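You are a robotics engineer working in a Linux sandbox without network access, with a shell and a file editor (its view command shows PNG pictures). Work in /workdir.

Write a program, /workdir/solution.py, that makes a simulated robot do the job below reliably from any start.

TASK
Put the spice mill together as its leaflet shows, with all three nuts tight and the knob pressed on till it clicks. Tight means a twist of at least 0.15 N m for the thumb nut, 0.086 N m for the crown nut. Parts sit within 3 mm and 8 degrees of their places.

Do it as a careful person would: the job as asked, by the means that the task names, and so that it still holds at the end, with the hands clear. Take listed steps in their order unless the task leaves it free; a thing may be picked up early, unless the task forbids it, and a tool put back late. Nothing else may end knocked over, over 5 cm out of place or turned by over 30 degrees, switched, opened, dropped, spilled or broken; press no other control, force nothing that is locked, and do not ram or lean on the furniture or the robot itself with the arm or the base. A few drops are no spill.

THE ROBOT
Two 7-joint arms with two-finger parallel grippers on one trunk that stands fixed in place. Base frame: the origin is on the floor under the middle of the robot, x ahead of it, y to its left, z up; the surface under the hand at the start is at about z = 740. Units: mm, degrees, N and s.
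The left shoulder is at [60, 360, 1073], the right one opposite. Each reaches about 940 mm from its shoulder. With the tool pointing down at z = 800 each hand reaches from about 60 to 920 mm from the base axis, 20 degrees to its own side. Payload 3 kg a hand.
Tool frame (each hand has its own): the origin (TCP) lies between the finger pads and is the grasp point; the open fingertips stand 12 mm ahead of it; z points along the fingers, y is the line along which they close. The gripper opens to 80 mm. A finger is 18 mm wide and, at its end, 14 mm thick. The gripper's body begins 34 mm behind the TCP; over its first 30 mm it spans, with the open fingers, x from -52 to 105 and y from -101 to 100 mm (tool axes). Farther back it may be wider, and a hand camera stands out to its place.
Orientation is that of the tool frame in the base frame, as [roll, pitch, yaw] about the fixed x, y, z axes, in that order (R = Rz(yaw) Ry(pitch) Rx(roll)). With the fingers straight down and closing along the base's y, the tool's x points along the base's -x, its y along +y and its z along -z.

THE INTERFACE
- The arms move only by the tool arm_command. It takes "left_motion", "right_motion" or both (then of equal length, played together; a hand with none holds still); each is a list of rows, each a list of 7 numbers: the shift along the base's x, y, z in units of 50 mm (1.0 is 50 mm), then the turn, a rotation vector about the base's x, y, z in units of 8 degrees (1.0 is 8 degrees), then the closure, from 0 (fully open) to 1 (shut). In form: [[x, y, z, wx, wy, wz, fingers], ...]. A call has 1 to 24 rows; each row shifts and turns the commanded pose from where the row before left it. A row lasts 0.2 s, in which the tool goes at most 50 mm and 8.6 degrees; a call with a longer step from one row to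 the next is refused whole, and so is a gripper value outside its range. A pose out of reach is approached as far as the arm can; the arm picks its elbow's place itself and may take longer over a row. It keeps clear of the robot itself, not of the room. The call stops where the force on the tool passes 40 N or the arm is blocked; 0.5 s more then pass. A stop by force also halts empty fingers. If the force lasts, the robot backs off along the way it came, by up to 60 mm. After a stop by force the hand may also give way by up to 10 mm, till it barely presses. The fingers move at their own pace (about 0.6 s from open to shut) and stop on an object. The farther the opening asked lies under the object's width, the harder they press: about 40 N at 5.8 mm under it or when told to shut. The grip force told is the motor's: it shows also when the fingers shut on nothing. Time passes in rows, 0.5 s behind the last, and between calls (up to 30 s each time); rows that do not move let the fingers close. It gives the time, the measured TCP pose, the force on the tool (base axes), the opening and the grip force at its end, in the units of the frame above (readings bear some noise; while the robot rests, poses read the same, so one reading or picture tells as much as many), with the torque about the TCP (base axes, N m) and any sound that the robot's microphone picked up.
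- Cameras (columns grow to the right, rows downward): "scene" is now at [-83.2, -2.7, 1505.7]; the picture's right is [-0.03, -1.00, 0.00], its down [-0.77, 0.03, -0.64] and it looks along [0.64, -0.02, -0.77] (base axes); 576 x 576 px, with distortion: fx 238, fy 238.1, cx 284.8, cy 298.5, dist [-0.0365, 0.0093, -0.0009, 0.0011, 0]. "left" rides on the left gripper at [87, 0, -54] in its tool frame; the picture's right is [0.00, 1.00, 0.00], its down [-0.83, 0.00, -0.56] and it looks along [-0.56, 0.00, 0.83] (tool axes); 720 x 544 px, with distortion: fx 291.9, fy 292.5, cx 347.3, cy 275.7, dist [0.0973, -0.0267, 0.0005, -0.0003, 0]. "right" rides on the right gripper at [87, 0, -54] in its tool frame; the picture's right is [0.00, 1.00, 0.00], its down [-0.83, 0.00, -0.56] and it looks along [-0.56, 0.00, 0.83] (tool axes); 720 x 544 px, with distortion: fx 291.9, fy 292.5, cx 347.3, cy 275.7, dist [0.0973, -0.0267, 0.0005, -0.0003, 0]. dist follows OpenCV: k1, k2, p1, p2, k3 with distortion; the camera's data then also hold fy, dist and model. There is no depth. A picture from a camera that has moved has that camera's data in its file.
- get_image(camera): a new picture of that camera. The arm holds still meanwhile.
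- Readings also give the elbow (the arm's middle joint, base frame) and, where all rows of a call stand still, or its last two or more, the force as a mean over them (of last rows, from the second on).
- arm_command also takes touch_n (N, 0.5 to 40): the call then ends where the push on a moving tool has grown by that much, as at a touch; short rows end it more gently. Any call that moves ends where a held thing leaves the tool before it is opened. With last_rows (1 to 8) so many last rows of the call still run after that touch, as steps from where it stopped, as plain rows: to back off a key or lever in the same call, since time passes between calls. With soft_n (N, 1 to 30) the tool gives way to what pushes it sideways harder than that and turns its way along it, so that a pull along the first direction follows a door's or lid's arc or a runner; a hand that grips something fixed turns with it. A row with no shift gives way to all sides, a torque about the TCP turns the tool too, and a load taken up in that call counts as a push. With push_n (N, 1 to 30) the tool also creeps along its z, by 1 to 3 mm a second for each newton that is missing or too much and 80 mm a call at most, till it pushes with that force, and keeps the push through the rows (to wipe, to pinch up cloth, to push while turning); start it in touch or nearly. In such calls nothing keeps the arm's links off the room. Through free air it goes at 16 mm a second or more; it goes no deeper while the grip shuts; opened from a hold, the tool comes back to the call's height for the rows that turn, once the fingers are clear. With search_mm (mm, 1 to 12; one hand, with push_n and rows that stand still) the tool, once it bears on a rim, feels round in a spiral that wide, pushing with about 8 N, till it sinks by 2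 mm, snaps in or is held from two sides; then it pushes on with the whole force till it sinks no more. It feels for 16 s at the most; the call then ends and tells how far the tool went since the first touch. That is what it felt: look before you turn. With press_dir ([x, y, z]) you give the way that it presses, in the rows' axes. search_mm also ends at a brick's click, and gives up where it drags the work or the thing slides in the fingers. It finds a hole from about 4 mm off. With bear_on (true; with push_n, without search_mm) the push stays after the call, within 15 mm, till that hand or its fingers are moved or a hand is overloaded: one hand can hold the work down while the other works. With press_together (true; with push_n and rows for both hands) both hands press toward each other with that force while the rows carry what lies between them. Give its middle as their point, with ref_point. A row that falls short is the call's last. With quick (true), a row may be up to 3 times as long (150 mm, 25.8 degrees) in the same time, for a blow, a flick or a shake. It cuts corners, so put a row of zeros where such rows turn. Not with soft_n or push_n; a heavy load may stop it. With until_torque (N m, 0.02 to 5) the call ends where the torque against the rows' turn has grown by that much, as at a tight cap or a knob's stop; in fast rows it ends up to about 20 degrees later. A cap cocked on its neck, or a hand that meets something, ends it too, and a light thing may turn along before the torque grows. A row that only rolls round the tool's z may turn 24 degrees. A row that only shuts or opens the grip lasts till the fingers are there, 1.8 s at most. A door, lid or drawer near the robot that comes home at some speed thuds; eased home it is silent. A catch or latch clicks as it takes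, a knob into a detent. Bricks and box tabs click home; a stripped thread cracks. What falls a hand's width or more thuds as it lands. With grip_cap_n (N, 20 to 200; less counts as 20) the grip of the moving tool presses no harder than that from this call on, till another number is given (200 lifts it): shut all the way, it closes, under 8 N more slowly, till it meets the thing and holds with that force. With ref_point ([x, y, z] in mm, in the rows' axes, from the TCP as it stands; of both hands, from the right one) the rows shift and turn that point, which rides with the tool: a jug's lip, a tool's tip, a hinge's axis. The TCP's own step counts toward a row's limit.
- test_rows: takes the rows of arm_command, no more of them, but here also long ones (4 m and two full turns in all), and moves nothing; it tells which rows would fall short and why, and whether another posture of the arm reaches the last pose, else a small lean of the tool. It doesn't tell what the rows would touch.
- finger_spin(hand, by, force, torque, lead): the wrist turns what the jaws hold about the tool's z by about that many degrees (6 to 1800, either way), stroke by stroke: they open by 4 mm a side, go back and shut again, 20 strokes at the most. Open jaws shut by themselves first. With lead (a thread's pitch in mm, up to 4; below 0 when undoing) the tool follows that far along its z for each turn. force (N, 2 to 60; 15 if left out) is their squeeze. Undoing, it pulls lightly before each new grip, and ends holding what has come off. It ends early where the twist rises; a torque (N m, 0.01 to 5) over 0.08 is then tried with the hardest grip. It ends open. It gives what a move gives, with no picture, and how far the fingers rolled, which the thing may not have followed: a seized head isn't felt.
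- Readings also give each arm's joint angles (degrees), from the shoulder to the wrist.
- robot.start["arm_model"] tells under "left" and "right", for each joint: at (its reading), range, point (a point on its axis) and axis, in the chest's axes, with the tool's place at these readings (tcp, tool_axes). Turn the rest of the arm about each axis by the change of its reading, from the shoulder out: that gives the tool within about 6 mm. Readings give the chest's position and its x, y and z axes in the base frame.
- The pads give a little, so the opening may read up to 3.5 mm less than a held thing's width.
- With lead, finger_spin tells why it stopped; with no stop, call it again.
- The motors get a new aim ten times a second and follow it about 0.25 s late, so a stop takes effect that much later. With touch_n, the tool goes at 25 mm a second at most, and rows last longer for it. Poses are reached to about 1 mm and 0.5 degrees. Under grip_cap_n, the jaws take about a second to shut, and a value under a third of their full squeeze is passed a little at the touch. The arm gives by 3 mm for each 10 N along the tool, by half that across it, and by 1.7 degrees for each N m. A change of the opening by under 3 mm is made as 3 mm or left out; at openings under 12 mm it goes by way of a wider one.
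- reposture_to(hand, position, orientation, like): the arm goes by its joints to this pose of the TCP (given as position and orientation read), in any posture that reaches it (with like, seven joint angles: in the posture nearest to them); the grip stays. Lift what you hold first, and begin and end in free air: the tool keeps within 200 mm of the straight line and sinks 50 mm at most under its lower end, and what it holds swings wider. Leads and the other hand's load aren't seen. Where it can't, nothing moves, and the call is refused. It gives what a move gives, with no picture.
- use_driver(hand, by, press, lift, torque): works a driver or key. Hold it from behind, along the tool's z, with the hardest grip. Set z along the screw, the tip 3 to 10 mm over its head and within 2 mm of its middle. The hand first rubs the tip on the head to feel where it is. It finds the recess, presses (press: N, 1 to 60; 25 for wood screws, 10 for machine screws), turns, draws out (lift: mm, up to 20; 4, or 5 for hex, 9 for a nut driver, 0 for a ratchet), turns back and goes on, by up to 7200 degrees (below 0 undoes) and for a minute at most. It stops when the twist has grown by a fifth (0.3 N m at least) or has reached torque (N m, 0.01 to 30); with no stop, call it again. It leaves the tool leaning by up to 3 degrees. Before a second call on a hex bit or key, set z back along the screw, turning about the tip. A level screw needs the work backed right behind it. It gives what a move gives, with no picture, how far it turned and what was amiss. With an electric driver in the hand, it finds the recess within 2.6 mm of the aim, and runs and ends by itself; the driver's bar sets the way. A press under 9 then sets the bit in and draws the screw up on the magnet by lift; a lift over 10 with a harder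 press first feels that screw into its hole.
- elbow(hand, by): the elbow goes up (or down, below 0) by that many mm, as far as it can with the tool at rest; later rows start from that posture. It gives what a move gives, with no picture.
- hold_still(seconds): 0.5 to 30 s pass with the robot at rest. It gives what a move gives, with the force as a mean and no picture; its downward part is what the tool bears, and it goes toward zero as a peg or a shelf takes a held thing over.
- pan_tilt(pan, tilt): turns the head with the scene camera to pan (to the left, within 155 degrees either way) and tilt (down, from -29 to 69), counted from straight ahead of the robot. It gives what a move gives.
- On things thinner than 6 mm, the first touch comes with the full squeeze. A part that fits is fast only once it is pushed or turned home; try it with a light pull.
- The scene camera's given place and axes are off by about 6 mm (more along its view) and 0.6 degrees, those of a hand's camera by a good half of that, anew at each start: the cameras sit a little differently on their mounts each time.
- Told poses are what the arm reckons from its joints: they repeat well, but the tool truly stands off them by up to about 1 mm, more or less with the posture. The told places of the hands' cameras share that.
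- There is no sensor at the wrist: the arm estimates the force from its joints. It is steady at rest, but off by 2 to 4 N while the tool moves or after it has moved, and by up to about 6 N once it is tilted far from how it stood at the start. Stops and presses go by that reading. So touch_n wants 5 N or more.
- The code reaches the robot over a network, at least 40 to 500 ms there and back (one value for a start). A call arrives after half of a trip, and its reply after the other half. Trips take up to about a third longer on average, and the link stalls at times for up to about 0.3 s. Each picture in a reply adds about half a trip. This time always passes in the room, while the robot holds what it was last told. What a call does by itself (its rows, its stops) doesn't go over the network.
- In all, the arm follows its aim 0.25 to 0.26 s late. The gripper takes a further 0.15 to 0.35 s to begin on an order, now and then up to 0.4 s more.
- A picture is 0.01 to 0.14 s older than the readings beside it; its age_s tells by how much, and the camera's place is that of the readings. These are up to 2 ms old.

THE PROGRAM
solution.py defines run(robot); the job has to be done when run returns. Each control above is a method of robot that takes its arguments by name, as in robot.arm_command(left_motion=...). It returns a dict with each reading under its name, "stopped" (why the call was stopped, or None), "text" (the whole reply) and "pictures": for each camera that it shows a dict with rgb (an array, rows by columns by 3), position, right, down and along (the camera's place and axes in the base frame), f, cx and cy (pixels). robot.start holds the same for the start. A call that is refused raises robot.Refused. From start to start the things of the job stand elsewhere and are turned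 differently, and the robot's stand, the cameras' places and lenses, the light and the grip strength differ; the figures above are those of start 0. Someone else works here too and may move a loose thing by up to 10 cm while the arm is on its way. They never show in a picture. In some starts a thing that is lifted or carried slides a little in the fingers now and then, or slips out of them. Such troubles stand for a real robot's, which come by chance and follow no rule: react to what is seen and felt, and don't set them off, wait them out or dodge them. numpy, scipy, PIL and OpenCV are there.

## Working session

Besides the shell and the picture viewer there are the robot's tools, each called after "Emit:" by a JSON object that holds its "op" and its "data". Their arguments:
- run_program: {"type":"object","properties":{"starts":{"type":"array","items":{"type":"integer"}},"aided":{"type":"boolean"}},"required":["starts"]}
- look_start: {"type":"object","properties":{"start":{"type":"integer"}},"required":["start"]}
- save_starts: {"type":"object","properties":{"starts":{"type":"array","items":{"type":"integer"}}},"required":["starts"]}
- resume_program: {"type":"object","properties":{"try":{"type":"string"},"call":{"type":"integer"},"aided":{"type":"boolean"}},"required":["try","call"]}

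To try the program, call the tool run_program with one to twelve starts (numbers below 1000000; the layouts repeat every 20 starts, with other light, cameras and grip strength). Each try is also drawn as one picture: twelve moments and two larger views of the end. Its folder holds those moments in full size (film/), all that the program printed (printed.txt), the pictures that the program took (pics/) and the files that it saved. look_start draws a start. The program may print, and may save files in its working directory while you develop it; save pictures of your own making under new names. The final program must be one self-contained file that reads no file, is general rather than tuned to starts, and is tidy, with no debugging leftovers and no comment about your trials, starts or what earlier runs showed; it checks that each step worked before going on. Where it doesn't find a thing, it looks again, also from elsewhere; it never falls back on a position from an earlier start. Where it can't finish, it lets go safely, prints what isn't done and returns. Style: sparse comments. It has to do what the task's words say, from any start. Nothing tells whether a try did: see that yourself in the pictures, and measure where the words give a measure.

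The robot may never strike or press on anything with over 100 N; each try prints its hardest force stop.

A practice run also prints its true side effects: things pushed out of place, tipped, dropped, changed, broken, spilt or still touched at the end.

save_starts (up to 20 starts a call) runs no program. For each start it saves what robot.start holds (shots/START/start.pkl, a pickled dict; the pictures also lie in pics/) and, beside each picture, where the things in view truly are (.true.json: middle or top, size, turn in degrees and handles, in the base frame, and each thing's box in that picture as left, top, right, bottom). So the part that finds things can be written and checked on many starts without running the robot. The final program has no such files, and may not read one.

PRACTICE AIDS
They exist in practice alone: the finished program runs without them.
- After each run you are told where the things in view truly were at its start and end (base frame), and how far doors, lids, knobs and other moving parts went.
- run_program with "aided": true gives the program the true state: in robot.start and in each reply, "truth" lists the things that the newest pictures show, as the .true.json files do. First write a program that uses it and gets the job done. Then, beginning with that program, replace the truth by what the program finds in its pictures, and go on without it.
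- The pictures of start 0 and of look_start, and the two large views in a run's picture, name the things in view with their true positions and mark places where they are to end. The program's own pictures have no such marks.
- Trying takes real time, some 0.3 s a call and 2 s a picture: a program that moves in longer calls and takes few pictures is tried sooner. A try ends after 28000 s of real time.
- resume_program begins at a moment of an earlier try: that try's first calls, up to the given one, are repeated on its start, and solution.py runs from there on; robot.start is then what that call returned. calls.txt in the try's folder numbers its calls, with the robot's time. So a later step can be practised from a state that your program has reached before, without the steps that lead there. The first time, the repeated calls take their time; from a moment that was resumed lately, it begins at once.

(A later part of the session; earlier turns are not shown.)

```bash
cd /workdir && cat src/b_vision.py src/c_arm.py
```

```text
# ---------------------------------------------------------------- fitting shapes to pictures

MARCH = np.concatenate([[1.0, 1.8, 2.8, 4.0], np.arange(6.0, 130.0, 3.0)])


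class View:
    """One picture. mount corrects the told camera pose; hiders are (shape, pose) that stand in the way."""

    def __init__(self, picture, mount=np.eye(4), tool=None, width=80):
        self.picture, self.tool = picture, tool
        self.hand = [] if tool is None else [(hand_shape(width), tool)]
        self.hiders = []
        self.told = frame(picture['position'], np.column_stack([picture['right'], picture['down'], picture['along']]))
        self.pose = self.told @ mount
        self.size = np.array(picture['rgb'].shape[1::-1])
        self.image = cv2.GaussianBlur(np.log(picture['rgb'].astype(np.float32) + 25), (0, 0), 0.7)
        self.floor = 0.025 + 2 * float(np.median(np.linalg.norm(np.diff(self.image[::4], axis=1), axis=2)))
        self.tensors = {}

    def pixels(self, points):
        p = (points - self.pose[:3, 3]) @ self.pose[:3, :3]
        depth = np.maximum(p[..., 2], 1.0)
        x, y = np.clip(p[..., 0] / depth, -1.7, 1.7), np.clip(p[..., 1] / depth, -1.4, 1.4)
        k1, k2, p1, p2, k3 = self.picture['dist']
        r2 = x * x + y * y
        r = np.minimum(r2, 2.6)
        radial = 1 + r * (k1 + r * (k2 + r * k3))
        u = self.picture['f'] * (x * radial + 2 * p1 * x * y + p2 * (r2 + 2 * x * x)) + self.picture['cx']
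        v = self.picture['fy'] * (y * radial + p1 * (r2 + 2 * y * y) + 2 * p2 * x * y) + self.picture['cy']
        return np.stack([u, v], -1)

    def within(self, pixels):
        return ((pixels > 4) & (pixels < self.size - 5)).all(-1)

    def sample(self, pixels, image=None):
        image = self.image if image is None else image
        flat = pixels.reshape(-1, 2).astype(np.float32)
        if not len(flat):
            return np.zeros((*pixels.shape[:-1], image.shape[2]), np.float32)
        padded = np.resize(flat, (-(-len(flat) // 512) * 512, 2)).reshape(-1, 512, 2)
        values = cv2.remap(image, padded, None, cv2.INTER_LINEAR, borderMode=cv2.BORDER_REPLICATE)
        return values.reshape(-1, image.shape[2])[:len(flat)].reshape(*pixels.shape[:-1], image.shape[2])

    def scale(self, point):
        """Millimetres per pixel at a point."""
        return max(float((point - spot(self.pose)) @ self.pose[:3, 2]), 30.0) / self.picture['f']

    def wood(self):
        """The table's colour in this picture."""
        points = np.stack(np.meshgrid(np.arange(350, 800, 8), np.arange(-380, 300, 8), [TABLE]), -1).reshape(-1, 3)
        pixels = self.pixels(points)
        pixels = pixels[self.within(pixels)]
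        colours = self.sample(pixels[self.mask()[tuple(pixels.astype(int).T[::-1])] > 0])
        return np.median(colours if len(colours) else self.image.reshape(-1, 3), axis=0)

    def tint(self, colours):
        return (colours - self.wood) @ np.float32([[1, -0.5, 1 / 3], [0, 1, 1 / 3], [-1, -0.5, 1 / 3]])

    def mask(self):
        """1 at the pixels that neither the hand nor a hider covers."""
        mask = np.pad(np.ones(self.size[::-1] - 24, np.uint8), 12)
        for shape, pose in self.hand + self.hiders:
            for solid in shape.solids:
                points = apply(pose, solid.skin(12))
                points = points[(points - spot(self.pose)) @ self.pose[:3, 2] > 15]
                if len(points) > 2:
                    hull = cv2.convexHull(self.pixels(points).astype(np.int32))
                    cv2.fillConvexPoly(mask, hull, 0)
                    cv2.polylines(mask, [hull], True, 0, int(np.clip(8 / self.scale(points.mean(0)), 4, 30)))
        return mask

    def sees(self, points, own=None):
        eye = spot(self.pose)
        rays = eye - points
        length = np.linalg.norm(rays, axis=1, keepdims=True)
        rays = rays / length
        seen = self.within(self.pixels(points))
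        if own is not None:
            shape, pose = own
            seen &= shape.distance(apply(inverse(pose), points[:, None] + MARCH[:, None] * rays[:, None])).min(1) > -0.45
        shares = np.linspace(0, 1, 40)[:, None]
        for shape, pose in self.hand + self.hiders:
            local, local_eye = apply(inverse(pose), points), apply(inverse(pose), eye)
            way = (local_eye - local) / length
            ends = (np.stack([shape.low - 1, shape.high + 1])[:, None] - local) / np.where(way == 0, 1e-9, way)
            near = np.maximum(ends.min(0).max(1), 1.5)
            far = np.minimum(ends.max(0).min(1), length[:, 0] - 32)
            hit = seen & (far > near)
            if hit.any():
                steps = near[hit, None, None] + shares * (far - near)[hit, None, None]
                seen[hit] = shape.distance(local[hit, None] + steps * way[hit, None]).min(1) > 0.3
        return seen

    def edges(self, shape, pose):
        """The shape's edge samples that show in this picture, in the shape's frame."""
        edges = shape.contour(apply(inverse(pose), spot(self.pose)))
        return edges[self.sees(apply(pose, edges[:, :3]), (shape, pose))]

    def normals(self, points, tangents):
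        pixels = self.pixels(points)
        along = self.pixels(points + 0.1 * tangents) - pixels
        along /= np.linalg.norm(along, axis=-1, keepdims=True) + 1e-9
        return pixels, np.stack([-along[..., 1], along[..., 0]], -1)

    def strength(self, pixels, normals, blur):
        """From 0 to 1: how clearly an edge with these normals runs through these pixels."""
        if blur not in self.tensors:
            gx, gy = (cv2.Sobel(self.image, cv2.CV_32F, *order, scale=0.125) for order in ((1, 0), (0, 1)))
            tensor = np.dstack([(gx * gx).sum(2), (gx * gy).sum(2), (gy * gy).sum(2)])
            self.tensors[blur] = cv2.GaussianBlur(tensor, (0, 0), blur)
        xx, xy, yy = np.moveaxis(self.sample(pixels, self.tensors[blur]), -1, 0)
        across = xx * normals[..., 0] ** 2 + 2 * xy * normals[..., 0] * normals[..., 1] + yy * normals[..., 1] ** 2
        across, along = np.sqrt(np.maximum(across, 0)), np.sqrt(np.maximum(xx + yy - across, 0))
        return np.maximum(across - along, 0) / (across + 2 * self.floor) * self.within(pixels)

    def snap(self, pixels, normals, reach):
        """The offset along each normal to the nearest clear edge, and a weight for it."""
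        offsets = np.arange(-reach - 1, reach + 1.01, 0.5)
        along = normals[:, None, ::-1] * [1, -1]
        track = pixels[:, None] + offsets[:, None] * normals[:, None]
        profile = sum(self.sample(track + k * along) for k in (-1, 0, 1)) / 3
        slope, offsets = np.linalg.norm(profile[:, 2:] - profile[:, :-2], axis=2), offsets[1:-1]
        peak = (slope[:, 1:-1] >= slope[:, :-2]) & (slope[:, 1:-1] >= slope[:, 2:])
        best = np.argmax(peak * slope[:, 1:-1] * np.exp(-0.5 * (offsets[1:-1] / (0.7 * reach)) ** 2), 1)
        rows = np.arange(len(best))
        a, b, c = (slope[rows, best + k] for k in range(3))
        found = offsets[best + 1] + 0.5 * np.clip(0.5 * (a - c) / (a - 2 * b + c - 1e-9), -1, 1)
        return found, peak[rows, best] * np.clip((b - 0.5 * self.floor) / (1.5 * self.floor), 0, 1)


def rate(views, shape, pose, moves, blur):
    """The edge score of the shape after each of the moves, which are poses in its own frame."""
    total, count = np.zeros(len(moves)), 0
    poses = pose @ np.asarray(moves)
    for view in views:
        edges = view.edges(shape, pose)
        if len(edges) < 8:
            continue
        points = edges[:, :3] @ poses[:, :3, :3].transpose(0, 2, 1) + poses[:, None, :3, 3]
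        tangents = edges[:, 3:] @ poses[:, :3, :3].transpose(0, 2, 1)
        total += view.strength(*view.normals(points, tangents), blur).sum(1)
        count += len(edges)
    return total / max(count, 40)


def sweep(views, shape, pose, reach, step, yaws=(0,), axes=np.eye(3)[:2]):
    """The best pose on a grid along two axes and over the yaws, with its score."""
    offsets = np.arange(-np.floor(reach / step), np.floor(reach / step) + 1) * step
    grid = np.array([a * axes[0] + b * axes[1] for a in offsets for b in offsets if np.hypot(a, b) <= reach + step / 2])
    blur = round(float(np.clip(0.5 * step / min(v.scale(spot(pose)) for v in views), 0.6, 4)) * 2) / 2
    best = (-1.0, pose)
    for yaw in yaws:
        start = turn(z=yaw) @ frame(rotation=pose[:3, :3])
        start[:3, 3] = pose[:3, 3]
        moves = np.tile(np.eye(4), (len(grid), 1, 1))
        moves[:, :3, 3] = grid @ start[:3, :3]
        scores = rate(views, shape, start, moves, blur)
        if scores.max() > best[0]:
            best = (float(scores.max()), start @ moves[scores.argmax()])
    return best[1], best[0]


FLAT = (20, 20, 0.01, 0.01, 0.01, 20)


def refine(views, shape, pose, spread=FLAT, axes=np.eye(3), pivot=(0, 0, 0), reaches=(3, 2, 1.5, 1.5), mount=False):
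    """Fits the pose to the edges. spread holds the prior's three shifts and turns along axes; with mount, the
    camera's seat is fitted too. Returns the pose and the share of the edge samples that found their edge."""
    weight = 1 / np.square([*spread] + ([3, 3, 3, 0.4, 0.4, 0.4] if mount else []))
    total, support = np.zeros(len(weight)), 0.0
    for reach in reaches:
        centre = apply(pose, pivot)
        rows, gaps, trust = [], [], []
        for view in views:
            edges = view.edges(shape, pose)
            if not len(edges):
                continue
            points = apply(pose, edges[:, :3])
            pixels, normals = view.normals(points, edges[:, 3:] @ pose[:3, :3].T)
            found, clear = view.snap(pixels, normals, reach)
            pull = np.column_stack([((view.pixels(points + 0.1 * e) - pixels) * normals).sum(1) * 10 for e in np.eye(3)])
            row = [pull @ axes, np.radians(np.cross(points - centre, pull)) @ axes]
            if mount:
                row += [-pull @ view.pose[:3, :3], -np.radians(np.cross(points - spot(view.pose), pull)) @ view.pose[:3, :3]]
            rows.append(np.hstack(row))
            gaps.append(found)
            trust.append(clear)
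        if sum(map(len, rows)) < 12:
            return pose, 0.0
        rows, gaps, trust = np.vstack(rows), np.concatenate(gaps), np.concatenate(trust)
        step = np.zeros(len(weight))
        for _ in range(6):
            w = trust / (1 + ((gaps - rows @ step) / (reach / 3)) ** 2)
            step = np.linalg.solve(rows.T @ (rows * w[:, None]) + np.diag(weight), rows.T @ (w * gaps) - weight * total)
        total += step
        support = float((trust * (abs(gaps - rows @ step) < 0.9)).sum() / max(len(trust), 30))
        pose = frame(centre + axes @ step[:3]) @ turn(*(axes @ step[3:6])) @ frame(-centre) @ pose
        if mount:
            for view in views:
                view.pose = view.pose @ frame(step[6:9]) @ turn(*step[9:])
    return pose, support


# ---------------------------------------------------------------- one arm

SHOULDERS = {'left': np.array([60.0, 360.0, 1073.0]), 'right': np.array([60.0, -360.0, 1073.0])}
OPEN = 80.0


class Arm:
    def __init__(self, robot, side):
        self.robot, self.side = robot, side
        self.sign = 1 if side == 'left' else -1
        self.shoulder = SHOULDERS[side]
        self.reading = robot.start
        self.aim = self.pose
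        self.opening = OPEN
        self.mount = np.eye(4)
        self.stopped = None
        self.load = self.hold = self.sight = None
        self.parked = False

    @property
    def pose(self):
        rotation = Rotation.from_euler('xyz', self.reading[self.side + '_orientation'], degrees=True)
        return frame(self.reading[self.side + '_position'], rotation.as_matrix())

    @property
    def force(self):
        return np.array(self.reading[self.side + '_contact_force'], float)

    @property
    def torque(self):
        return np.array(self.reading[self.side + '_ft_torque'], float)

    @property
    def width(self):
        return float(self.reading[self.side + '_grip_width'])

    def wrist_angle(self, pose):
        """The turn of the last joint, about; it ranges from -209 to 119."""
        wrist = spot(pose) - 150 * pose[:3, 2]
        return wrap(self.sign * (bearing(pose[:3, 1]) - 90 - bearing(wrist - self.shoulder)) + 45) - 45

    def wrist(self, pose):
        along = pose[:3, 2]
        flange = spot(pose) - 207 * along
        inward = self.shoulder - flange
        inward -= (inward @ along) * along
        return flange + 88 * inward / norm(inward)

    def reaches(self, pose, margin=8.0):
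        stretch = norm(self.wrist(pose) - self.shoulder)
        return 260 < stretch < 712 - margin and abs(self.wrist_angle(pose) + 45) < 160 - margin

    def strain(self, pose):
        """How awkward the pose is: a twisted wrist, a stretched arm, fingers that point back at the robot."""
        backward = max(-pose[:3, 2] @ heading(bearing(spot(pose) - self.shoulder)), 0)
        return abs(self.wrist_angle(pose) + 30) / 40 + norm(self.wrist(pose) - self.shoulder) / 150 + 12 * backward

    def rows(self, start, poses):
        steps = [[*((spot(b) - spot(a)) / 50), *(rotation_between(a, b) / 8)] for a, b in zip([start] + poses, poses)]
        return [[0.0 if abs(v) < 1e-6 else float(v) for v in step] + [1 - self.opening / OPEN] for step in steps]

    def call(self, name, **arguments):
        self.reading = getattr(self.robot, name)(**arguments)
        self.stopped = self.reading['stopped']
        return self.reading

    def play(self, poses, opening=None, **options):
        """Runs through the poses, a row each. Returns whether it got to the end."""
        if opening is not None:
            self.opening = float(np.clip(opening, 0, OPEN))
        for first in range(0, len(poses), 24):
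            batch = poses[first:first + 24]
            self.call('arm_command', **{self.side + '_motion': self.rows(self.aim, batch)}, **options)
            self.aim, self.parked = batch[-1], False
            short = self.side + ' hand out of reach' in self.reading['text']
            if self.stopped or short or 'push_n' in options or 'soft_n' in options:
                self.aim = self.pose
            if self.stopped or short:
                return False
        return True

    def way(self, start, goal, step=45.0):
        """Poses from start to goal in a straight line, the wrist turning the way that its joint allows."""
        yaws = [bearing(p[:3, 1]) - 90 for p in (start, goal)]
        swing = wrap(bearing(spot(goal) - self.shoulder) - bearing(spot(start) - self.shoulder))
        about = self.sign * (self.wrist_angle(goal) - self.wrist_angle(start)) + swing
        yaw = about + wrap(yaws[1] - yaws[0] - about)
        leans = [turn(z=-y) @ frame(rotation=p[:3, :3]) for y, p in zip(yaws, (start, goal))]
        lean = rotation_between(*leans)
        travel = spot(goal) - spot(start)
        count = int(max(1, np.ceil(norm(travel) / step), np.ceil((abs(yaw) + norm(lean)) / 8.2)))
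        return [frame(spot(start) + travel * s) @ turn(z=yaws[0] + yaw * s) @ turn(*(lean * s)) @ leans[0]
                for s in np.arange(1, count + 1) / count]

    def move(self, *goals, step=45.0, opening=None, **options):
        poses, start = [], self.aim
        for goal in goals:
            poses += self.way(start, goal, step)
            start = goal
        return self.play(poses, opening, **options)

    def slide(self, offset, **options):
        return self.move(frame(offset) @ self.aim, **options)

    def settle(self, goal, within=0.25, tries=5):
        """Works off what joint friction leaves of the way to goal, sideways and in the turn."""
        for _ in range(tries):
            gap, twist = spot(goal) - spot(self.pose), rotation_between(self.pose, goal)
            if norm(gap[:2]) < within and abs(gap[2]) < 0.8 and norm(twist) < 0.4:
                break
            twist = np.clip(twist, -2, 2) * (0.7 if norm(twist) > 0.25 else 0)
            aim = frame(spot(self.aim) + 0.8 * np.clip(gap, -3, 3)) @ turn(*twist) @ frame(rotation=self.aim[:3, :3])
            self.play([aim, aim])

    def grip(self, opening, **options):
        self.play([self.aim], opening, **options)
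        for _ in range(3):
            width = self.width
            self.play([self.aim])
            if abs(self.width - width) < 0.3:
                break
        return self.width

    def view(self):
        picture = self.robot.get_image(camera=self.side)['pictures'][self.side]
        return View(picture, self.mount, self.pose, round(self.width))
```

```bash
cd /workdir && cat src/d_bench.py src/e_chart.py
```

```text
# ---------------------------------------------------------------- the table and what stands on it

class Thing:
    def __init__(self, name, pose, shape=None):
        self.name, self.pose, self.shape = name, pose, shape or SHAPES[name]
        self.seat = None


def raised(pose, by):
    return shift(z=by) @ pose


def rolled(pose, by):
    return frame(spot(pose)) @ turn(z=by) @ frame(rotation=pose[:3, :3])


def lean_of(tool):
    return 180 - tilt_of(tool)


class Bench:
    """Knows where things are and moves the arms among them."""

    CRUISE = TIP + 16

    def __init__(self, robot):
        self.robot = robot
        self.arms = [Arm(robot, 'left'), Arm(robot, 'right')]
        self.things, self.fixtures = [], []

    def named(self, name):
        return [t for t in self.things if t.name == name]

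    @property
    def box(self):
        return self.named('box')[0]

    @property
    def mill(self):
        return [self.box] + [t for t in self.things if t.seat is not None]

    def set_box(self, pose):
        self.box.pose = pose
        for thing in self.mill[1:]:
            thing.pose = pose @ thing.seat

    def obstacles(self, skip=()):
        held = [arm.load for arm in self.arms]
        return [t for t in self.things + self.fixtures if t not in skip and t not in held]

    def room(self, shape, pose, skip=()):
        return min([FAR] + [gap(shape, pose, t.shape, t.pose) for t in self.obstacles(skip)
                            if apart(pose, t.pose) < norm(shape.high - shape.low) + t.shape.radius + 2 * FAR])

    def clearance(self, arm, tool, opening, skip=()):
        """The distance of hand and wrist from everything else; only the fingers may come near the table."""
        hand, wrist = hand_shape(round(opening)), arm.wrist(tool)
        bulk = apply(tool, hand.skin[hand.skin[:, 2] < -30])
        return min(bulk[:, 2].min() - TABLE + 2, wrist[2] - 65 - TABLE,
                   self.room(hand, tool, skip), self.room(WRIST, frame(wrist), skip))

    def lowest(self, arm, tool):
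        points = [apply(tool, hand_shape(round(arm.opening)).skin)]
        if arm.load:
            points.append(apply(tool @ arm.hold, arm.load.shape.skin))
        return np.vstack(points)[:, 2].min() - TABLE

    def passable(self, arm, poses, margin):
        return all(arm.reaches(p, -4) and self.clearance(arm, p, arm.opening) > margin
                   and (not arm.load or self.room(arm.load.shape, p @ arm.hold) > margin) for p in poses)

    def route(self, arm, goal):
        """Corner poses of a free way to goal: up, across and down."""
        start = arm.aim
        floor = max(start[2, 3], goal[2, 3])
        if apart(start, goal) > 70:
            floor = max([floor] + [p[2, 3] + self.CRUISE - self.lowest(arm, p) for p in (start, goal)])
        for margin, back, lift in itertools.product((15, 6), (0, 60, 140), (0, 30, 70, 120)):
            ends = [raised(p, floor + lift - p[2, 3]) for p in (start, goal)]
            inner = [frame(back * heading(bearing(arm.shoulder - spot(p)))) @ p for p in ends] if back else []
            corners = [ends[0], *inner, ends[1]]
            if self.passable(arm, [p for a, b in zip(corners, corners[1:]) for p in arm.way(a, b, 30)][:-1], margin):
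                return corners + [goal]
        raise Failed('there is no free way for the %s hand' % arm.side)

    def travel(self, arm, goal, opening=None, alone=True):
        for other in self.arms:
            if alone and other is not arm:
                self.park(other)
        if opening is not None:
            arm.opening = opening
        if not arm.move(*self.route(arm, goal)):
            raise Failed('the %s hand was stopped on its way: %s' % (arm.side, arm.stopped or 'out of reach'))

    def park(self, arm):
        if not arm.parked:
            self.travel(arm, tool_at([430, 440 * arm.sign, TABLE + 280], 0), alone=False)
            arm.parked = True

    def hide(self, views, target, skip=()):
        """Tells the views what may stand between them and the target."""
        for view in views:
            view.hiders = [(t.shape, t.pose) for t in self.things + self.fixtures
                           if t is not target and t not in skip and t not in [a.load for a in self.arms]]
            view.hiders += [(a.load.shape, view.tool @ a.hold) for a in self.arms
                            if a.load and a.load is not target and view.tool is not None]
        return views


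# ---------------------------------------------------------------- maps of the table

# colours as against the table's, in logarithms: red over blue, green over both, brightness
TINTS = {
    'box': (-0.21, -0.045, -0.2), 'drawer': (0.3, 0.19, -0.25), 'block': (0, 0.06, 0.22), 'knob': (0.02, 0.06, 0.22),
    'cone': (-0.55, -0.01, -0.1), 'ring': (-0.53, -0.01, 0.25), 'crown nut': (-0.52, -0.01, 0.25), 'spindle': (-0.45, 0, 0.1),
    'spacer': (0.31, 0.19, -0.14), 'thumb nut': (0.42, 0.27, -0.03), 'collar': (0.34, -0.06, -0.2),
    'washer': (-0.48, 0.02, 0.6), 'hopper': (-0.63, 0.11, -0.45), 'crank': (-0.67, 0.12, -0.23),
}
MARKS = {'drawer': Shape([Block(-6, 6, -28, -19, 13, 25)])}


def likeness(tint, name):
    return np.exp(-0.5 * np.square((tint - np.float32(TINTS[name])) / np.float32([0.17, 0.05, 0.3])).sum(-1))


def top_face(shape, pose):
    """Points just under the surface that shows from above."""
    skin = apply(pose, shape.skin)
    step = max(1.5, norm(shape.high - shape.low) / 70)
    lines = [np.arange(b, a, -step) for a, b in zip(skin.min(0), skin.max(0))]
    columns = np.stack(np.meshgrid(*lines, indexing='ij'), -1).reshape(-1, len(lines[2]), 3)
    inside = shape.distance(apply(inverse(pose), columns)) < -1.2
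    points = columns[np.arange(len(columns)), inside.argmax(1)][inside.any(1)]
    return points[np.random.default_rng(0).permutation(len(points))[:40]]


class Chart:
    """Maps of a part of the table from above, merged from several views."""

    STEP = 2.0
    TURNS = 12
    BORDER = 64

    def __init__(self, views, low=(260, -600), high=(1060, 600)):
        self.views, self.low = views, np.array(low, float)
        lines = [np.arange(a, b, self.STEP) for a, b in zip(low, high)]
        self.grid = np.stack(np.meshgrid(*lines, [TABLE], indexing='ij'), -1)[:, :, 0].astype(np.float32)
        self.masks = [view.mask() for view in views]
        self.levels = {}

    def layers(self, height):
        """Each view's image of the level plane at this height, and how well it shows each cell."""
        coarse = cv2.resize(self.grid, None, fx=0.25, fy=0.25, interpolation=cv2.INTER_AREA) + height * UP
        size = self.grid.shape[1::-1]
        for view, mask in zip(self.views, self.masks):
            pixels = cv2.resize(view.pixels(coarse).astype(np.float32), size)
            rays = spot(view.pose) - coarse
            steep = cv2.resize((rays[..., 2] / np.linalg.norm(rays, axis=2)).astype(np.float32) ** 4, size)
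            yield view, cv2.remap(view.image, pixels, None, cv2.INTER_LINEAR), steep * cv2.remap(mask, pixels, None, cv2.INTER_NEAREST)

    def level(self, height):
        """The tint of each cell and, for each direction of the normal, how clearly an edge runs through it."""
        if height not in self.levels:
            edges, tints = np.zeros((self.TURNS, *self.grid.shape[:2]), np.float32), np.zeros_like(self.grid)
            weights = np.full(self.grid.shape[:2], 1e-6, np.float32)
            for view, image, weight in self.layers(height):
                x, y, w, h = cv2.boundingRect((weight > 0).astype(np.uint8))
                if min(w, h) < 3:
                    continue
                part = np.s_[y:y + h, x:x + w]
                gx, gy = (cv2.Sobel(image[part], cv2.CV_32F, *order, scale=0.125) for order in ((0, 1), (1, 0)))
                xx, xy, yy = (cv2.GaussianBlur(cv2.transform(t, np.ones((1, 3))), (0, 0), 0.6) for t in (gx * gx, gx * gy, gy * gy))
                for k in range(self.TURNS // 2):
                    c, s = (float(v) for v in heading(180 * k / self.TURNS)[:2])
                    square = np.clip(xx * c * c + 2 * xy * c * s + yy * s * s, 0, xx + yy)
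                    a, b = np.sqrt(square), np.sqrt(xx + yy - square)
                    clear = weight[part] * (a - b) / (np.maximum(a, b) + 2 * view.floor)
                    edges[k][part] += np.maximum(clear, 0)
                    edges[k + self.TURNS // 2][part] += np.maximum(-clear, 0)
                tints[part] += weight[part][..., None] * view.tint(image[part])
                weights += weight
            border = [(self.BORDER, self.BORDER)] * 2
            self.levels[height] = np.pad(tints / weights[..., None], border + [(0, 0)]), np.pad(edges / (weights + 0.05), [(0, 0)] + border)
        return self.levels[height]

    def search(self, name, rest, count=4):
        """The best matches, as (score, pose), of a thing in this resting pose, turned about the vertical."""
        shape = SHAPES[name]
        eye = apply(inverse(rest), 2000 * UP)
        edges = shape.contour(eye)
        rays = (eye - edges[:, :3]) / 2000
        shown = shape.distance(edges[:, None, :3] + MARCH[:, None] * rays[:, None]).min(1) > -0.45
        edges = edges[shown & (abs(edges[:, 3:] @ rest[2, :3]) < 0.8)]
        points, tangents, face = apply(rest, edges[:, :3]), edges[:, 3:] @ rest[:3, :3].T, top_face(MARKS.get(name, shape), rest)
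        normals = np.degrees(np.arctan2(tangents[:, 1], tangents[:, 0])) + 90
        edge_maps = [self.level(3 * round(z / 3))[1] for z in points[:, 2]]
        likes = {z: likeness(self.level(z)[0], name) for z in set(6 * np.round(face[:, 2] / 6))}
        size = np.linalg.norm(points[:, :2], axis=1).max()
        rows, columns = self.grid.shape[:2]

        def mean(maps, samples, yaw):
            total = np.zeros((rows, columns), np.float32)
            for values, (i, j) in zip(maps, np.round(apply(turn(z=yaw), samples)[:, :2] / self.STEP).astype(int) + self.BORDER):
                total += values[i:i + rows, j:j + columns]
            return total / len(samples)

        best, yaws = np.zeros((2, rows, columns), np.float32)
        period = shape.period if abs(rest[2, 2]) > 0.95 else 360
        for yaw in np.arange(0, max(period, 1), np.clip(260 / size, 2.5, 12)):
            turns = np.round((normals + yaw) * self.TURNS / 180).astype(int) % self.TURNS
            score = mean([m[k] for m, k in zip(edge_maps, turns)], points, yaw)
            score *= np.sqrt(0.03 + mean([likes[6 * round(z / 6)] for z in face[:, 2]], face, yaw))
            yaws[score > best] = yaw
            best = np.maximum(best, score)
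        matches = []
        for _ in range(count):
            i, j = np.unravel_index(best.argmax(), best.shape)
            matches.append((float(best[i, j]), standing(*self.grid[i, j, :2], yaws[i, j]) @ rest))
            cv2.circle(best, (int(j), int(i)), int(max(size / 2, 14) / self.STEP), 0, -1)
        return matches


class Terrain:
    """Whatever else stands on the table, as a field of distances: a leaflet leans back, all else is taken as low."""

    STEP = 4.0

    def __init__(self, chart, things):
        odd, pale = np.full((2, *chart.grid.shape[:2]), np.nan, np.float32)
        for view, image, weight in chart.layers(0):
            tint = np.where(weight[..., None] > 0.03, view.tint(image), np.nan)
            odd = np.fmin(odd, np.linalg.norm(np.minimum(tint, [9, 9, 0.3]) / [0.25, 0.05, 0.35], axis=2))
            paper = ((tint[..., 0] < -0.3) & (tint[..., 2] > -0.15)).astype(np.uint8)
            pale = np.fmin(pale, np.where(weight > 0.03, cv2.morphologyEx(paper, cv2.MORPH_CLOSE, np.ones((3, 45))), np.nan))
        clutter = cv2.morphologyEx((odd > 1.6).astype(np.uint8), cv2.MORPH_OPEN, np.ones((3, 3)))
        for thing in things:
            hull = cv2.convexHull(((apply(thing.pose, thing.shape.skin)[:, 1::-1] - chart.low[::-1]) / chart.STEP).astype(np.int32))
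            cv2.fillConvexPoly(clutter, hull, 0)
            cv2.polylines(clutter, [hull], True, 0, int(min(18 + thing.shape.height / 2, 40)))
        heights = 30.0 * cv2.dilate(clutter, np.ones((3, 3)))
        sheet = cv2.morphologyEx((pale > 0).astype(np.uint8), cv2.MORPH_OPEN, np.ones((3, 40)))
        rows = np.flatnonzero(sheet.sum(1) * chart.STEP > 130)
        if len(rows):
            columns = np.flatnonzero(sheet[rows[0]:rows[0] + 20].any(0))
            heights[rows[0] - 2:, max(columns[0] - 5, 0):columns[-1] + 6] = np.minimum(
                8 + 2 * chart.STEP * np.arange(len(heights) - rows[0] + 2), 275)[:, None]
        self.heights = heights[::2, ::2]
        levels = np.arange(0, 320, self.STEP)
        self.field = self.STEP * distance_transform_edt(self.heights[..., None] <= levels) - 2
        self.low = np.array([*chart.low, 0.0])
        self.high = self.low + self.STEP * (np.array(self.field.shape) - 1)
        self.skin, self.radius, self.height = np.zeros((0, 3)), np.inf, 0.0

    def distance(self, points):
        cells = np.round((np.clip(points, self.low, self.high) - self.low) / self.STEP).astype(int)
        return self.field[tuple(np.moveaxis(cells, -1, 0))]
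```

```bash
cd /workdir && cat src/f_hands.py src/g_steps.py
```

```text
# ---------------------------------------------------------------- picking and putting down

ALL_ROUND = tuple(range(0, 360, 15))
ALONG, ACROSS = (0, 180), (90, 270)
PITCHES = (0, 15, -15, 24, -30, -42)

# a standing part's grips: x, y and the fingertips' height in its frame, its width there, the hand's yaws;
# the first is the one that it is fitted with
GRIPS = {
    'drawer': [((0, 15, 15), 58, ACROSS), ((0, 50, 22), 58, ACROSS), ((0, 85, 22), 58, ACROSS),
               ((0, -2, 29), 12, ALONG), ((0, 98, 20), 4, ALONG)],
    'spindle': [((0, 0, 63), 9, ALONG + ACROSS), ((0, 0, 63), 9, ALL_ROUND)],
    'cone': [((0, 0, 2), 29.5, ALL_ROUND)],
    'ring': [((0, 0, 8.5), 44.6, ALL_ROUND)],
    'spacer': [((0, 0, 8), 15.5, ALL_ROUND)],
    'hopper': [((0, 0, 32.5), 21, ALONG), ((0, 0, 37), 21, ALL_ROUND)],
    'thumb nut': [((0, 0, 6.5), 24, ALL_ROUND)],
    'washer': [((0, 0, 1.2), 22, ALL_ROUND)],
    'collar': [((0, 0, 1.5), 37.6, ALL_ROUND)],
    'crank': [((18, 0, 1.5), 18, ALONG), ((36, 0, 1.5), 18, ALONG), ((55, 0, 1.5), 18, ALONG), ((72, 0, 9), 6, ACROSS)],
    'crown nut': [((0, 0, 3), 22.8, ALL_ROUND)],
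    'knob': [((0, 0, 17), 26, ALL_ROUND)],
}
# a part on its side: the height of its axis, where along the axis it is gripped, the fingertips' height
LYING = {'knob': (13, 27, 6)}


def lies(pose):
    return 45 < tilt_of(pose) < 135


def lying(name, x, y, yaw):
    """On its side, with its middle at x, y and its bottom toward yaw."""
    return standing(x, y, yaw, LYING[name][0]) @ turn(y=-90) @ shift(z=-SHAPES[name].height / 2)


def grasp_at(anchor, yaw, pitch):
    """The tool pose whose pads are centred over the anchor and reach down to it."""
    sine, cosine = np.sin(np.radians(pitch)), np.cos(np.radians(pitch))
    return anchor @ tool_at(-3.5 * sine * heading(yaw) + (12 * cosine + 8.5 * abs(sine)) * UP, yaw, pitch)


class Grasp:
    def __init__(self, arm, hold, span, opening, merit):
        self.arm, self.hold, self.span, self.opening, self.merit = arm, hold, span, opening, merit


class Handling(Bench):
    def grasps(self, thing, pose, pitches=(0,), any_grip=True):
        """The free grasps of the thing at this pose, best first."""
        if lies(pose):
            radius, station, tips = LYING[thing.name]
            grips = [(standing(*apply(pose, (0, 0, station))[:2], bearing(-pose[:3, 2]), tips), 2 * radius, ALONG)]
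        else:
            grips = [(pose @ shift(*point), span, yaws) for point, span, yaws in GRIPS[thing.name][:9 if any_grip else 1]]
        found = []
        for rank, (anchor, span, yaws) in enumerate(grips):
            for arm, yaw, pitch in itertools.product(self.arms, yaws, pitches):
                tool = grasp_at(anchor, yaw, pitch)
                if not arm.reaches(tool):
                    continue
                for opening in (min(span + 20, OPEN), span + 9):
                    room = self.clearance(arm, tool, opening, [thing])
                    if room > 2.5:
                        room = min(room, *(self.clearance(arm, raised(tool, z), opening, [thing]) for z in (25, 55)))
                    if room > 6 or room < -6:
                        break
                if room > 2.5:
                    merit = min(room, 14) - rank - abs(pitch) / 6 - arm.strain(tool)
                    found.append(Grasp(arm, inverse(tool) @ pose, span, opening, merit))
        return sorted(found, key=lambda grasp: -grasp.merit)

    def vantage(self, arm, tool, heights, rolls=(0,)):
        """The first free pose above the tool pose from which its place can be seen."""
        for back, height, roll in itertools.product((0, 35, 70), heights, rolls):
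            pose = frame(back * heading(bearing(arm.shoulder - spot(tool)))) @ rolled(raised(tool, height), roll)
            if arm.reaches(pose, 4) and self.passable(arm, [pose], 10):
                return pose
        raise Failed('there is no place to look from')

    def two_looks(self, arm, tool, far, near):
        """Two pictures of the tool pose's place from different sides, the second from straight above it."""
        side = 1 if wrap(yaw_of(arm.aim) - yaw_of(tool)) > 0 else -1
        for heights, rolls in ((far, (70 * side, -70 * side, 45 * side, -45 * side, 0)), (near, (0,))):
            self.travel(arm, self.vantage(arm, tool, heights, rolls))
            yield arm.view()

    def measure(self, views, thing, reach=6.0):
        """Fits the thing near its known pose. Returns the pose and its support."""
        self.hide(views, thing)
        yaws = range(-12, 13, 4) if thing.shape.period or lies(thing.pose) else (0,)
        pose, _ = sweep(views, thing.shape, thing.pose, reach, 1.0, yaws)
        return refine(views, thing.shape, pose, (20, 20, 0.7, 0.01, 0.01, 20 if len(yaws) > 1 else 0.01))

    def see_load(self, arm, views):
        """Fits the held thing; returns its pose in the tool frame and the support."""
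        view = views[-1]
        view.hiders = []
        pivot = spot(inverse(arm.hold) @ shift(z=3.5))
        pose, support = refine([view], arm.load.shape, view.tool @ arm.hold, (3, 0.3, 3, 0.3, 4, 0.3), view.tool[:3, :3],
                               pivot, (6, 4, 3, 2, 1.5, 1.5))
        return inverse(view.tool) @ pose, support

    def pick(self, thing, grasp):
        arm = grasp.arm
        arm.opening = grasp.opening
        tool = thing.pose @ inverse(grasp.hold)
        top = self.CRUISE - self.lowest(arm, tool)
        views = list(self.two_looks(arm, tool, (top, top + 30), (45, 70, 100, top)))
        pose, support = self.measure(views, thing)
        self.note('found', thing, views, pose, support)
        if support < 0.4:
            raise Failed('the %s is not where it was' % thing.name)
        thing.pose = pose
        tool = pose @ inverse(grasp.hold)
        over = raised(tool, min(thing.shape.height + 4 - self.lowest(arm, tool), arm.aim[2, 3] - tool[2, 3]))
        arm.move(raised(tool, arm.aim[2, 3] - tool[2, 3]), over, step=20)
        if not arm.move(tool, touch_n=10):
            raise Failed('the hand met something at the %s' % thing.name)
        arm.settle(tool)
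        if abs(arm.grip(0) - grasp.span + 1) > 3:
            raise Failed('the %s is not in the fingers' % thing.name)
        arm.load, arm.hold = thing, inverse(arm.pose) @ pose
        arm.hold[1, 3] = grasp.hold[1, 3]
        views = [arm.view()]
        seen, support = self.see_load(arm, views)
        self.note('held', thing, views, arm.pose @ seen, support, arm.pose @ arm.hold)
        arm.sight = inverse(arm.hold) @ seen
        if not arm.slide([0, 0, 30], step=10):
            raise Failed('the %s could not be lifted' % thing.name)
        return arm

    def check_load(self, arm, views):
        """Follows a slide of the held thing in the fingers."""
        seen, support = self.see_load(arm, views)
        hold = seen @ inverse(arm.sight)
        self.note('carried', arm.load, views[-1:], arm.pose @ hold, support, arm.pose @ arm.hold)
        if norm(spot(hold) - spot(arm.hold)) > 1.0 or norm(rotation_between(hold, arm.hold)) > 2.5:
            arm.hold = hold

    def let_go(self, arm, extra=12.0):
        thing = arm.load
        thing.pose = arm.pose @ arm.hold
        arm.grip(arm.width + extra)
        arm.load = None
        arm.slide([0, 0, max(thing.pose[2, 3] - TABLE + thing.shape.height + 12 - self.lowest(arm, arm.aim), 20)], step=15)

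    def put_down(self, arm, pose):
        tool = pose @ inverse(arm.hold)
        self.travel(arm, raised(tool, 45))
        self.check_load(arm, [arm.view()])
        arm.slide([0, 0, pose[2, 3] - (arm.pose @ arm.hold)[2, 3] - 0.5], touch_n=6)
        if (arm.pose @ arm.hold)[2, 3] > pose[2, 3] + 4:
            raise Failed('something is in the way of the %s' % arm.load.name)
        thing = arm.load
        self.let_go(arm)
        thing.pose = shift(z=pose[2, 3] - thing.pose[2, 3]) @ thing.pose

    def resting_places(self, thing, upright, reserved):
        """Poses on free spots of the table, the handiest first."""
        spots = np.array([(x, y, TABLE) for x in range(340, 761, 20) for y in range(-400, 401, 20)], float)
        middle = (thing.shape.low + thing.shape.high) / 2 * [1, 1, 0]
        size = max(np.linalg.norm((thing.shape.skin - middle)[:, :2], axis=1).max(), thing.shape.height / 2)
        spare = np.full(len(spots), 45.0)
        for other in self.obstacles([thing]) + reserved:
            distance = np.min([other.shape.distance(apply(inverse(other.pose), spots + z * UP)) for z in (3, 20)], axis=0)
            spare = np.minimum(spare, distance - size - (30 if other.shape.height > 60 else 0))
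        cost = np.linalg.norm(spots - spot(thing.pose), axis=1) / 20 + np.linalg.norm(spots[:, :2] - (470, 0), axis=1) / 10 - spare
        chosen = []
        for index in np.argsort(cost):
            if spare[index] > 14 and all(norm(spots[index] - other) > 55 for other in chosen):
                chosen.append(spots[index])
                for yaw in range(0, 360, 30):
                    if upright:
                        yield standing(*spots[index, :2], yaw) @ frame(-middle)
                    else:
                        yield lying(thing.name, *spots[index, :2], yaw)

    def find_move(self, thing, grasps, upright, reserved, wanted):
        """A grasp and a resting place that it can bring the thing to."""
        for _, places in itertools.groupby(self.resting_places(thing, upright, reserved), lambda p: tuple(
                apply(p, (thing.shape.low + thing.shape.high) / 2).round(-1))):
            moves = [(g.merit - g.arm.strain(p @ inverse(g.hold)), g, p) for p in places for g in grasps
                     if g.arm.reaches(p @ inverse(g.hold), 25)]
            refused = []
            for _, grasp, pose in sorted(moves, key=lambda move: -move[0])[:40]:
                tool = pose @ inverse(grasp.hold)
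                if id(pose) in refused or len(refused) > (6 if thing.shape.period or not upright else 0):
                    continue
                if self.clearance(grasp.arm, tool, grasp.span + 14, [thing]) > 4:
                    if wanted(pose):
                        return grasp, pose
                    refused.append(id(pose))
        return None

    def set_aside(self, thing, wanted=None, reserved=()):
        """Takes the thing, by any grasp, to a free place; a lying one is stood up if that can be done from there."""
        wanted = wanted or (lambda pose: self.grasps(thing, pose, any_grip=False))
        reserved = list(reserved)
        move = None
        if lies(thing.pose):
            move = self.find_move(thing, self.tipping(thing, thing.pose), True, reserved, wanted)
            wanted = lambda pose: self.tipping(thing, pose)
        for pitches in (PITCHES[:1], PITCHES[1:3], PITCHES[3:]):
            move = move or self.find_move(thing, self.grasps(thing, thing.pose, pitches)[:12], not lies(thing.pose), reserved, wanted)
        if not move:
            raise Failed('the %s cannot be taken from where it is' % thing.name)
        self.put_down(self.pick(thing, move[0]), move[1])

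    def tipping(self, thing, pose):
        """The grasps that can stand a lying thing up: the fingers slant toward its bottom."""
        return [grasp for grasp in self.grasps(thing, pose, (30,)) if grasp.hold[2, 2] < 0]


# ---------------------------------------------------------------- the leaflet's steps

class Assembly(Handling):
    def seatings(self, arm, hold, thing, seat, opening):
        """The free tool poses that hold the thing at this seat in the box, best first."""
        found = []
        for yaw in np.arange(0, 360, thing.shape.period or 15):
            turned = seat @ turn(z=yaw)
            tool = self.box.pose @ turned @ inverse(hold)
            if arm.reaches(tool) and self.clearance(arm, tool, opening, self.mill + [thing]) > 8:
                room = self.clearance(arm, tool, opening, [thing])
                if room > 0.2:
                    found.append((min(room, 10) - abs(arm.wrist_angle(tool)) / 30, turned))
        return [turned for _, turned in sorted(found, key=lambda pair: -pair[0])]

    def fetch(self, thing, usable, reserved=()):
        """Picks the thing in a usable grasp, by way of another place if need be."""
        def best(pose):
            return None if lies(pose) else next(filter(usable, self.grasps(thing, pose, any_grip=False)), None)

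        for _ in range(4):
            grasp = best(thing.pose)
            if grasp:
                return self.pick(thing, grasp)
            self.set_aside(thing, best, reserved)
        raise Failed('there is no way to take the %s' % thing.name)

    def find_box(self, views):
        self.hide(views, self.box)
        pose, support = refine(views, self.box.shape, self.box.pose, (20, 20, 0.7, 0.01, 0.01, 20), reaches=(6, 4, 3, 2, 1.5, 1.5))
        self.note('box', self.box, views, pose, support)
        if support < 0.45:
            raise Failed('the box is not where it was')
        self.set_box(pose)

    def present(self, thing, seat, entry):
        """Fetches the thing and holds it just over its way in, entry mm above the seat. Returns the arm and the seat."""
        arm = self.fetch(thing, lambda g: self.seatings(g.arm, g.hold, thing, seat, g.span + 10))
        seat = self.seatings(arm, arm.hold, thing, seat, arm.width + 10)[0]
        tool = self.box.pose @ seat @ inverse(arm.hold)
        top = self.CRUISE - self.lowest(arm, tool)
        views = list(self.two_looks(arm, tool, (top + 15, top + 40), (top + 15, top + 40)))
        self.find_box(views)
        self.check_load(arm, views)
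        start = self.box.pose @ raised(seat, entry + 3) @ inverse(arm.hold)
        arm.move(raised(start, arm.aim[2, 3] - start[2, 3]), start, step=15)
        arm.settle(start)
        return arm, seat

    def left_to_go(self, arm, seat):
        return float((arm.pose @ arm.hold)[2, 3] - (self.box.pose @ seat)[2, 3])

    def sink(self, arm, seat, beyond=0.0, slack=1.5):
        """Lowers the held thing to the seat, feeling for the hole where it is caught."""
        for _ in range(4):
            arm.slide([0, 0, -self.left_to_go(arm, seat) - beyond], touch_n=6)
            self.trace(arm, 'sink %.1f' % self.left_to_go(arm, seat))
            if self.left_to_go(arm, seat) < slack:
                return
            arm.play([arm.aim] * 3, push_n=6, search_mm=2.5)
            self.trace(arm, 'search %.1f' % self.left_to_go(arm, seat))
        raise Failed('the %s does not go down' % arm.load.name)

    def confirm(self, arm, thing, seat):
        """Looks whether the thing sits at its seat."""
        thing.pose = self.box.pose @ seat
        views = self.hide([arm.view()], thing)
        pose, support = refine(views, thing.shape, thing.pose, (0.3, 0.3, 5, 0.01, 0.01, 3), reaches=(5, 3, 2, 1.5))
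        self.note('seated', thing, views, pose, support)
        thing.seat = seat

    def stack(self, name, height, drop=0.0, yaw=0.0, entry=None):
        thing = self.named(name)[0]
        release = shift(z=height + drop) @ turn(z=yaw)
        arm, release = self.present(thing, release, TIP - height - drop if entry is None else entry)
        self.sink(arm, release, 0.0 if drop else 1.0)
        self.let_go(arm)
        arm.slide([0, 0, max(self.CRUISE - self.lowest(arm, arm.aim), 0)])
        self.confirm(arm, thing, raised(release, -drop))
```

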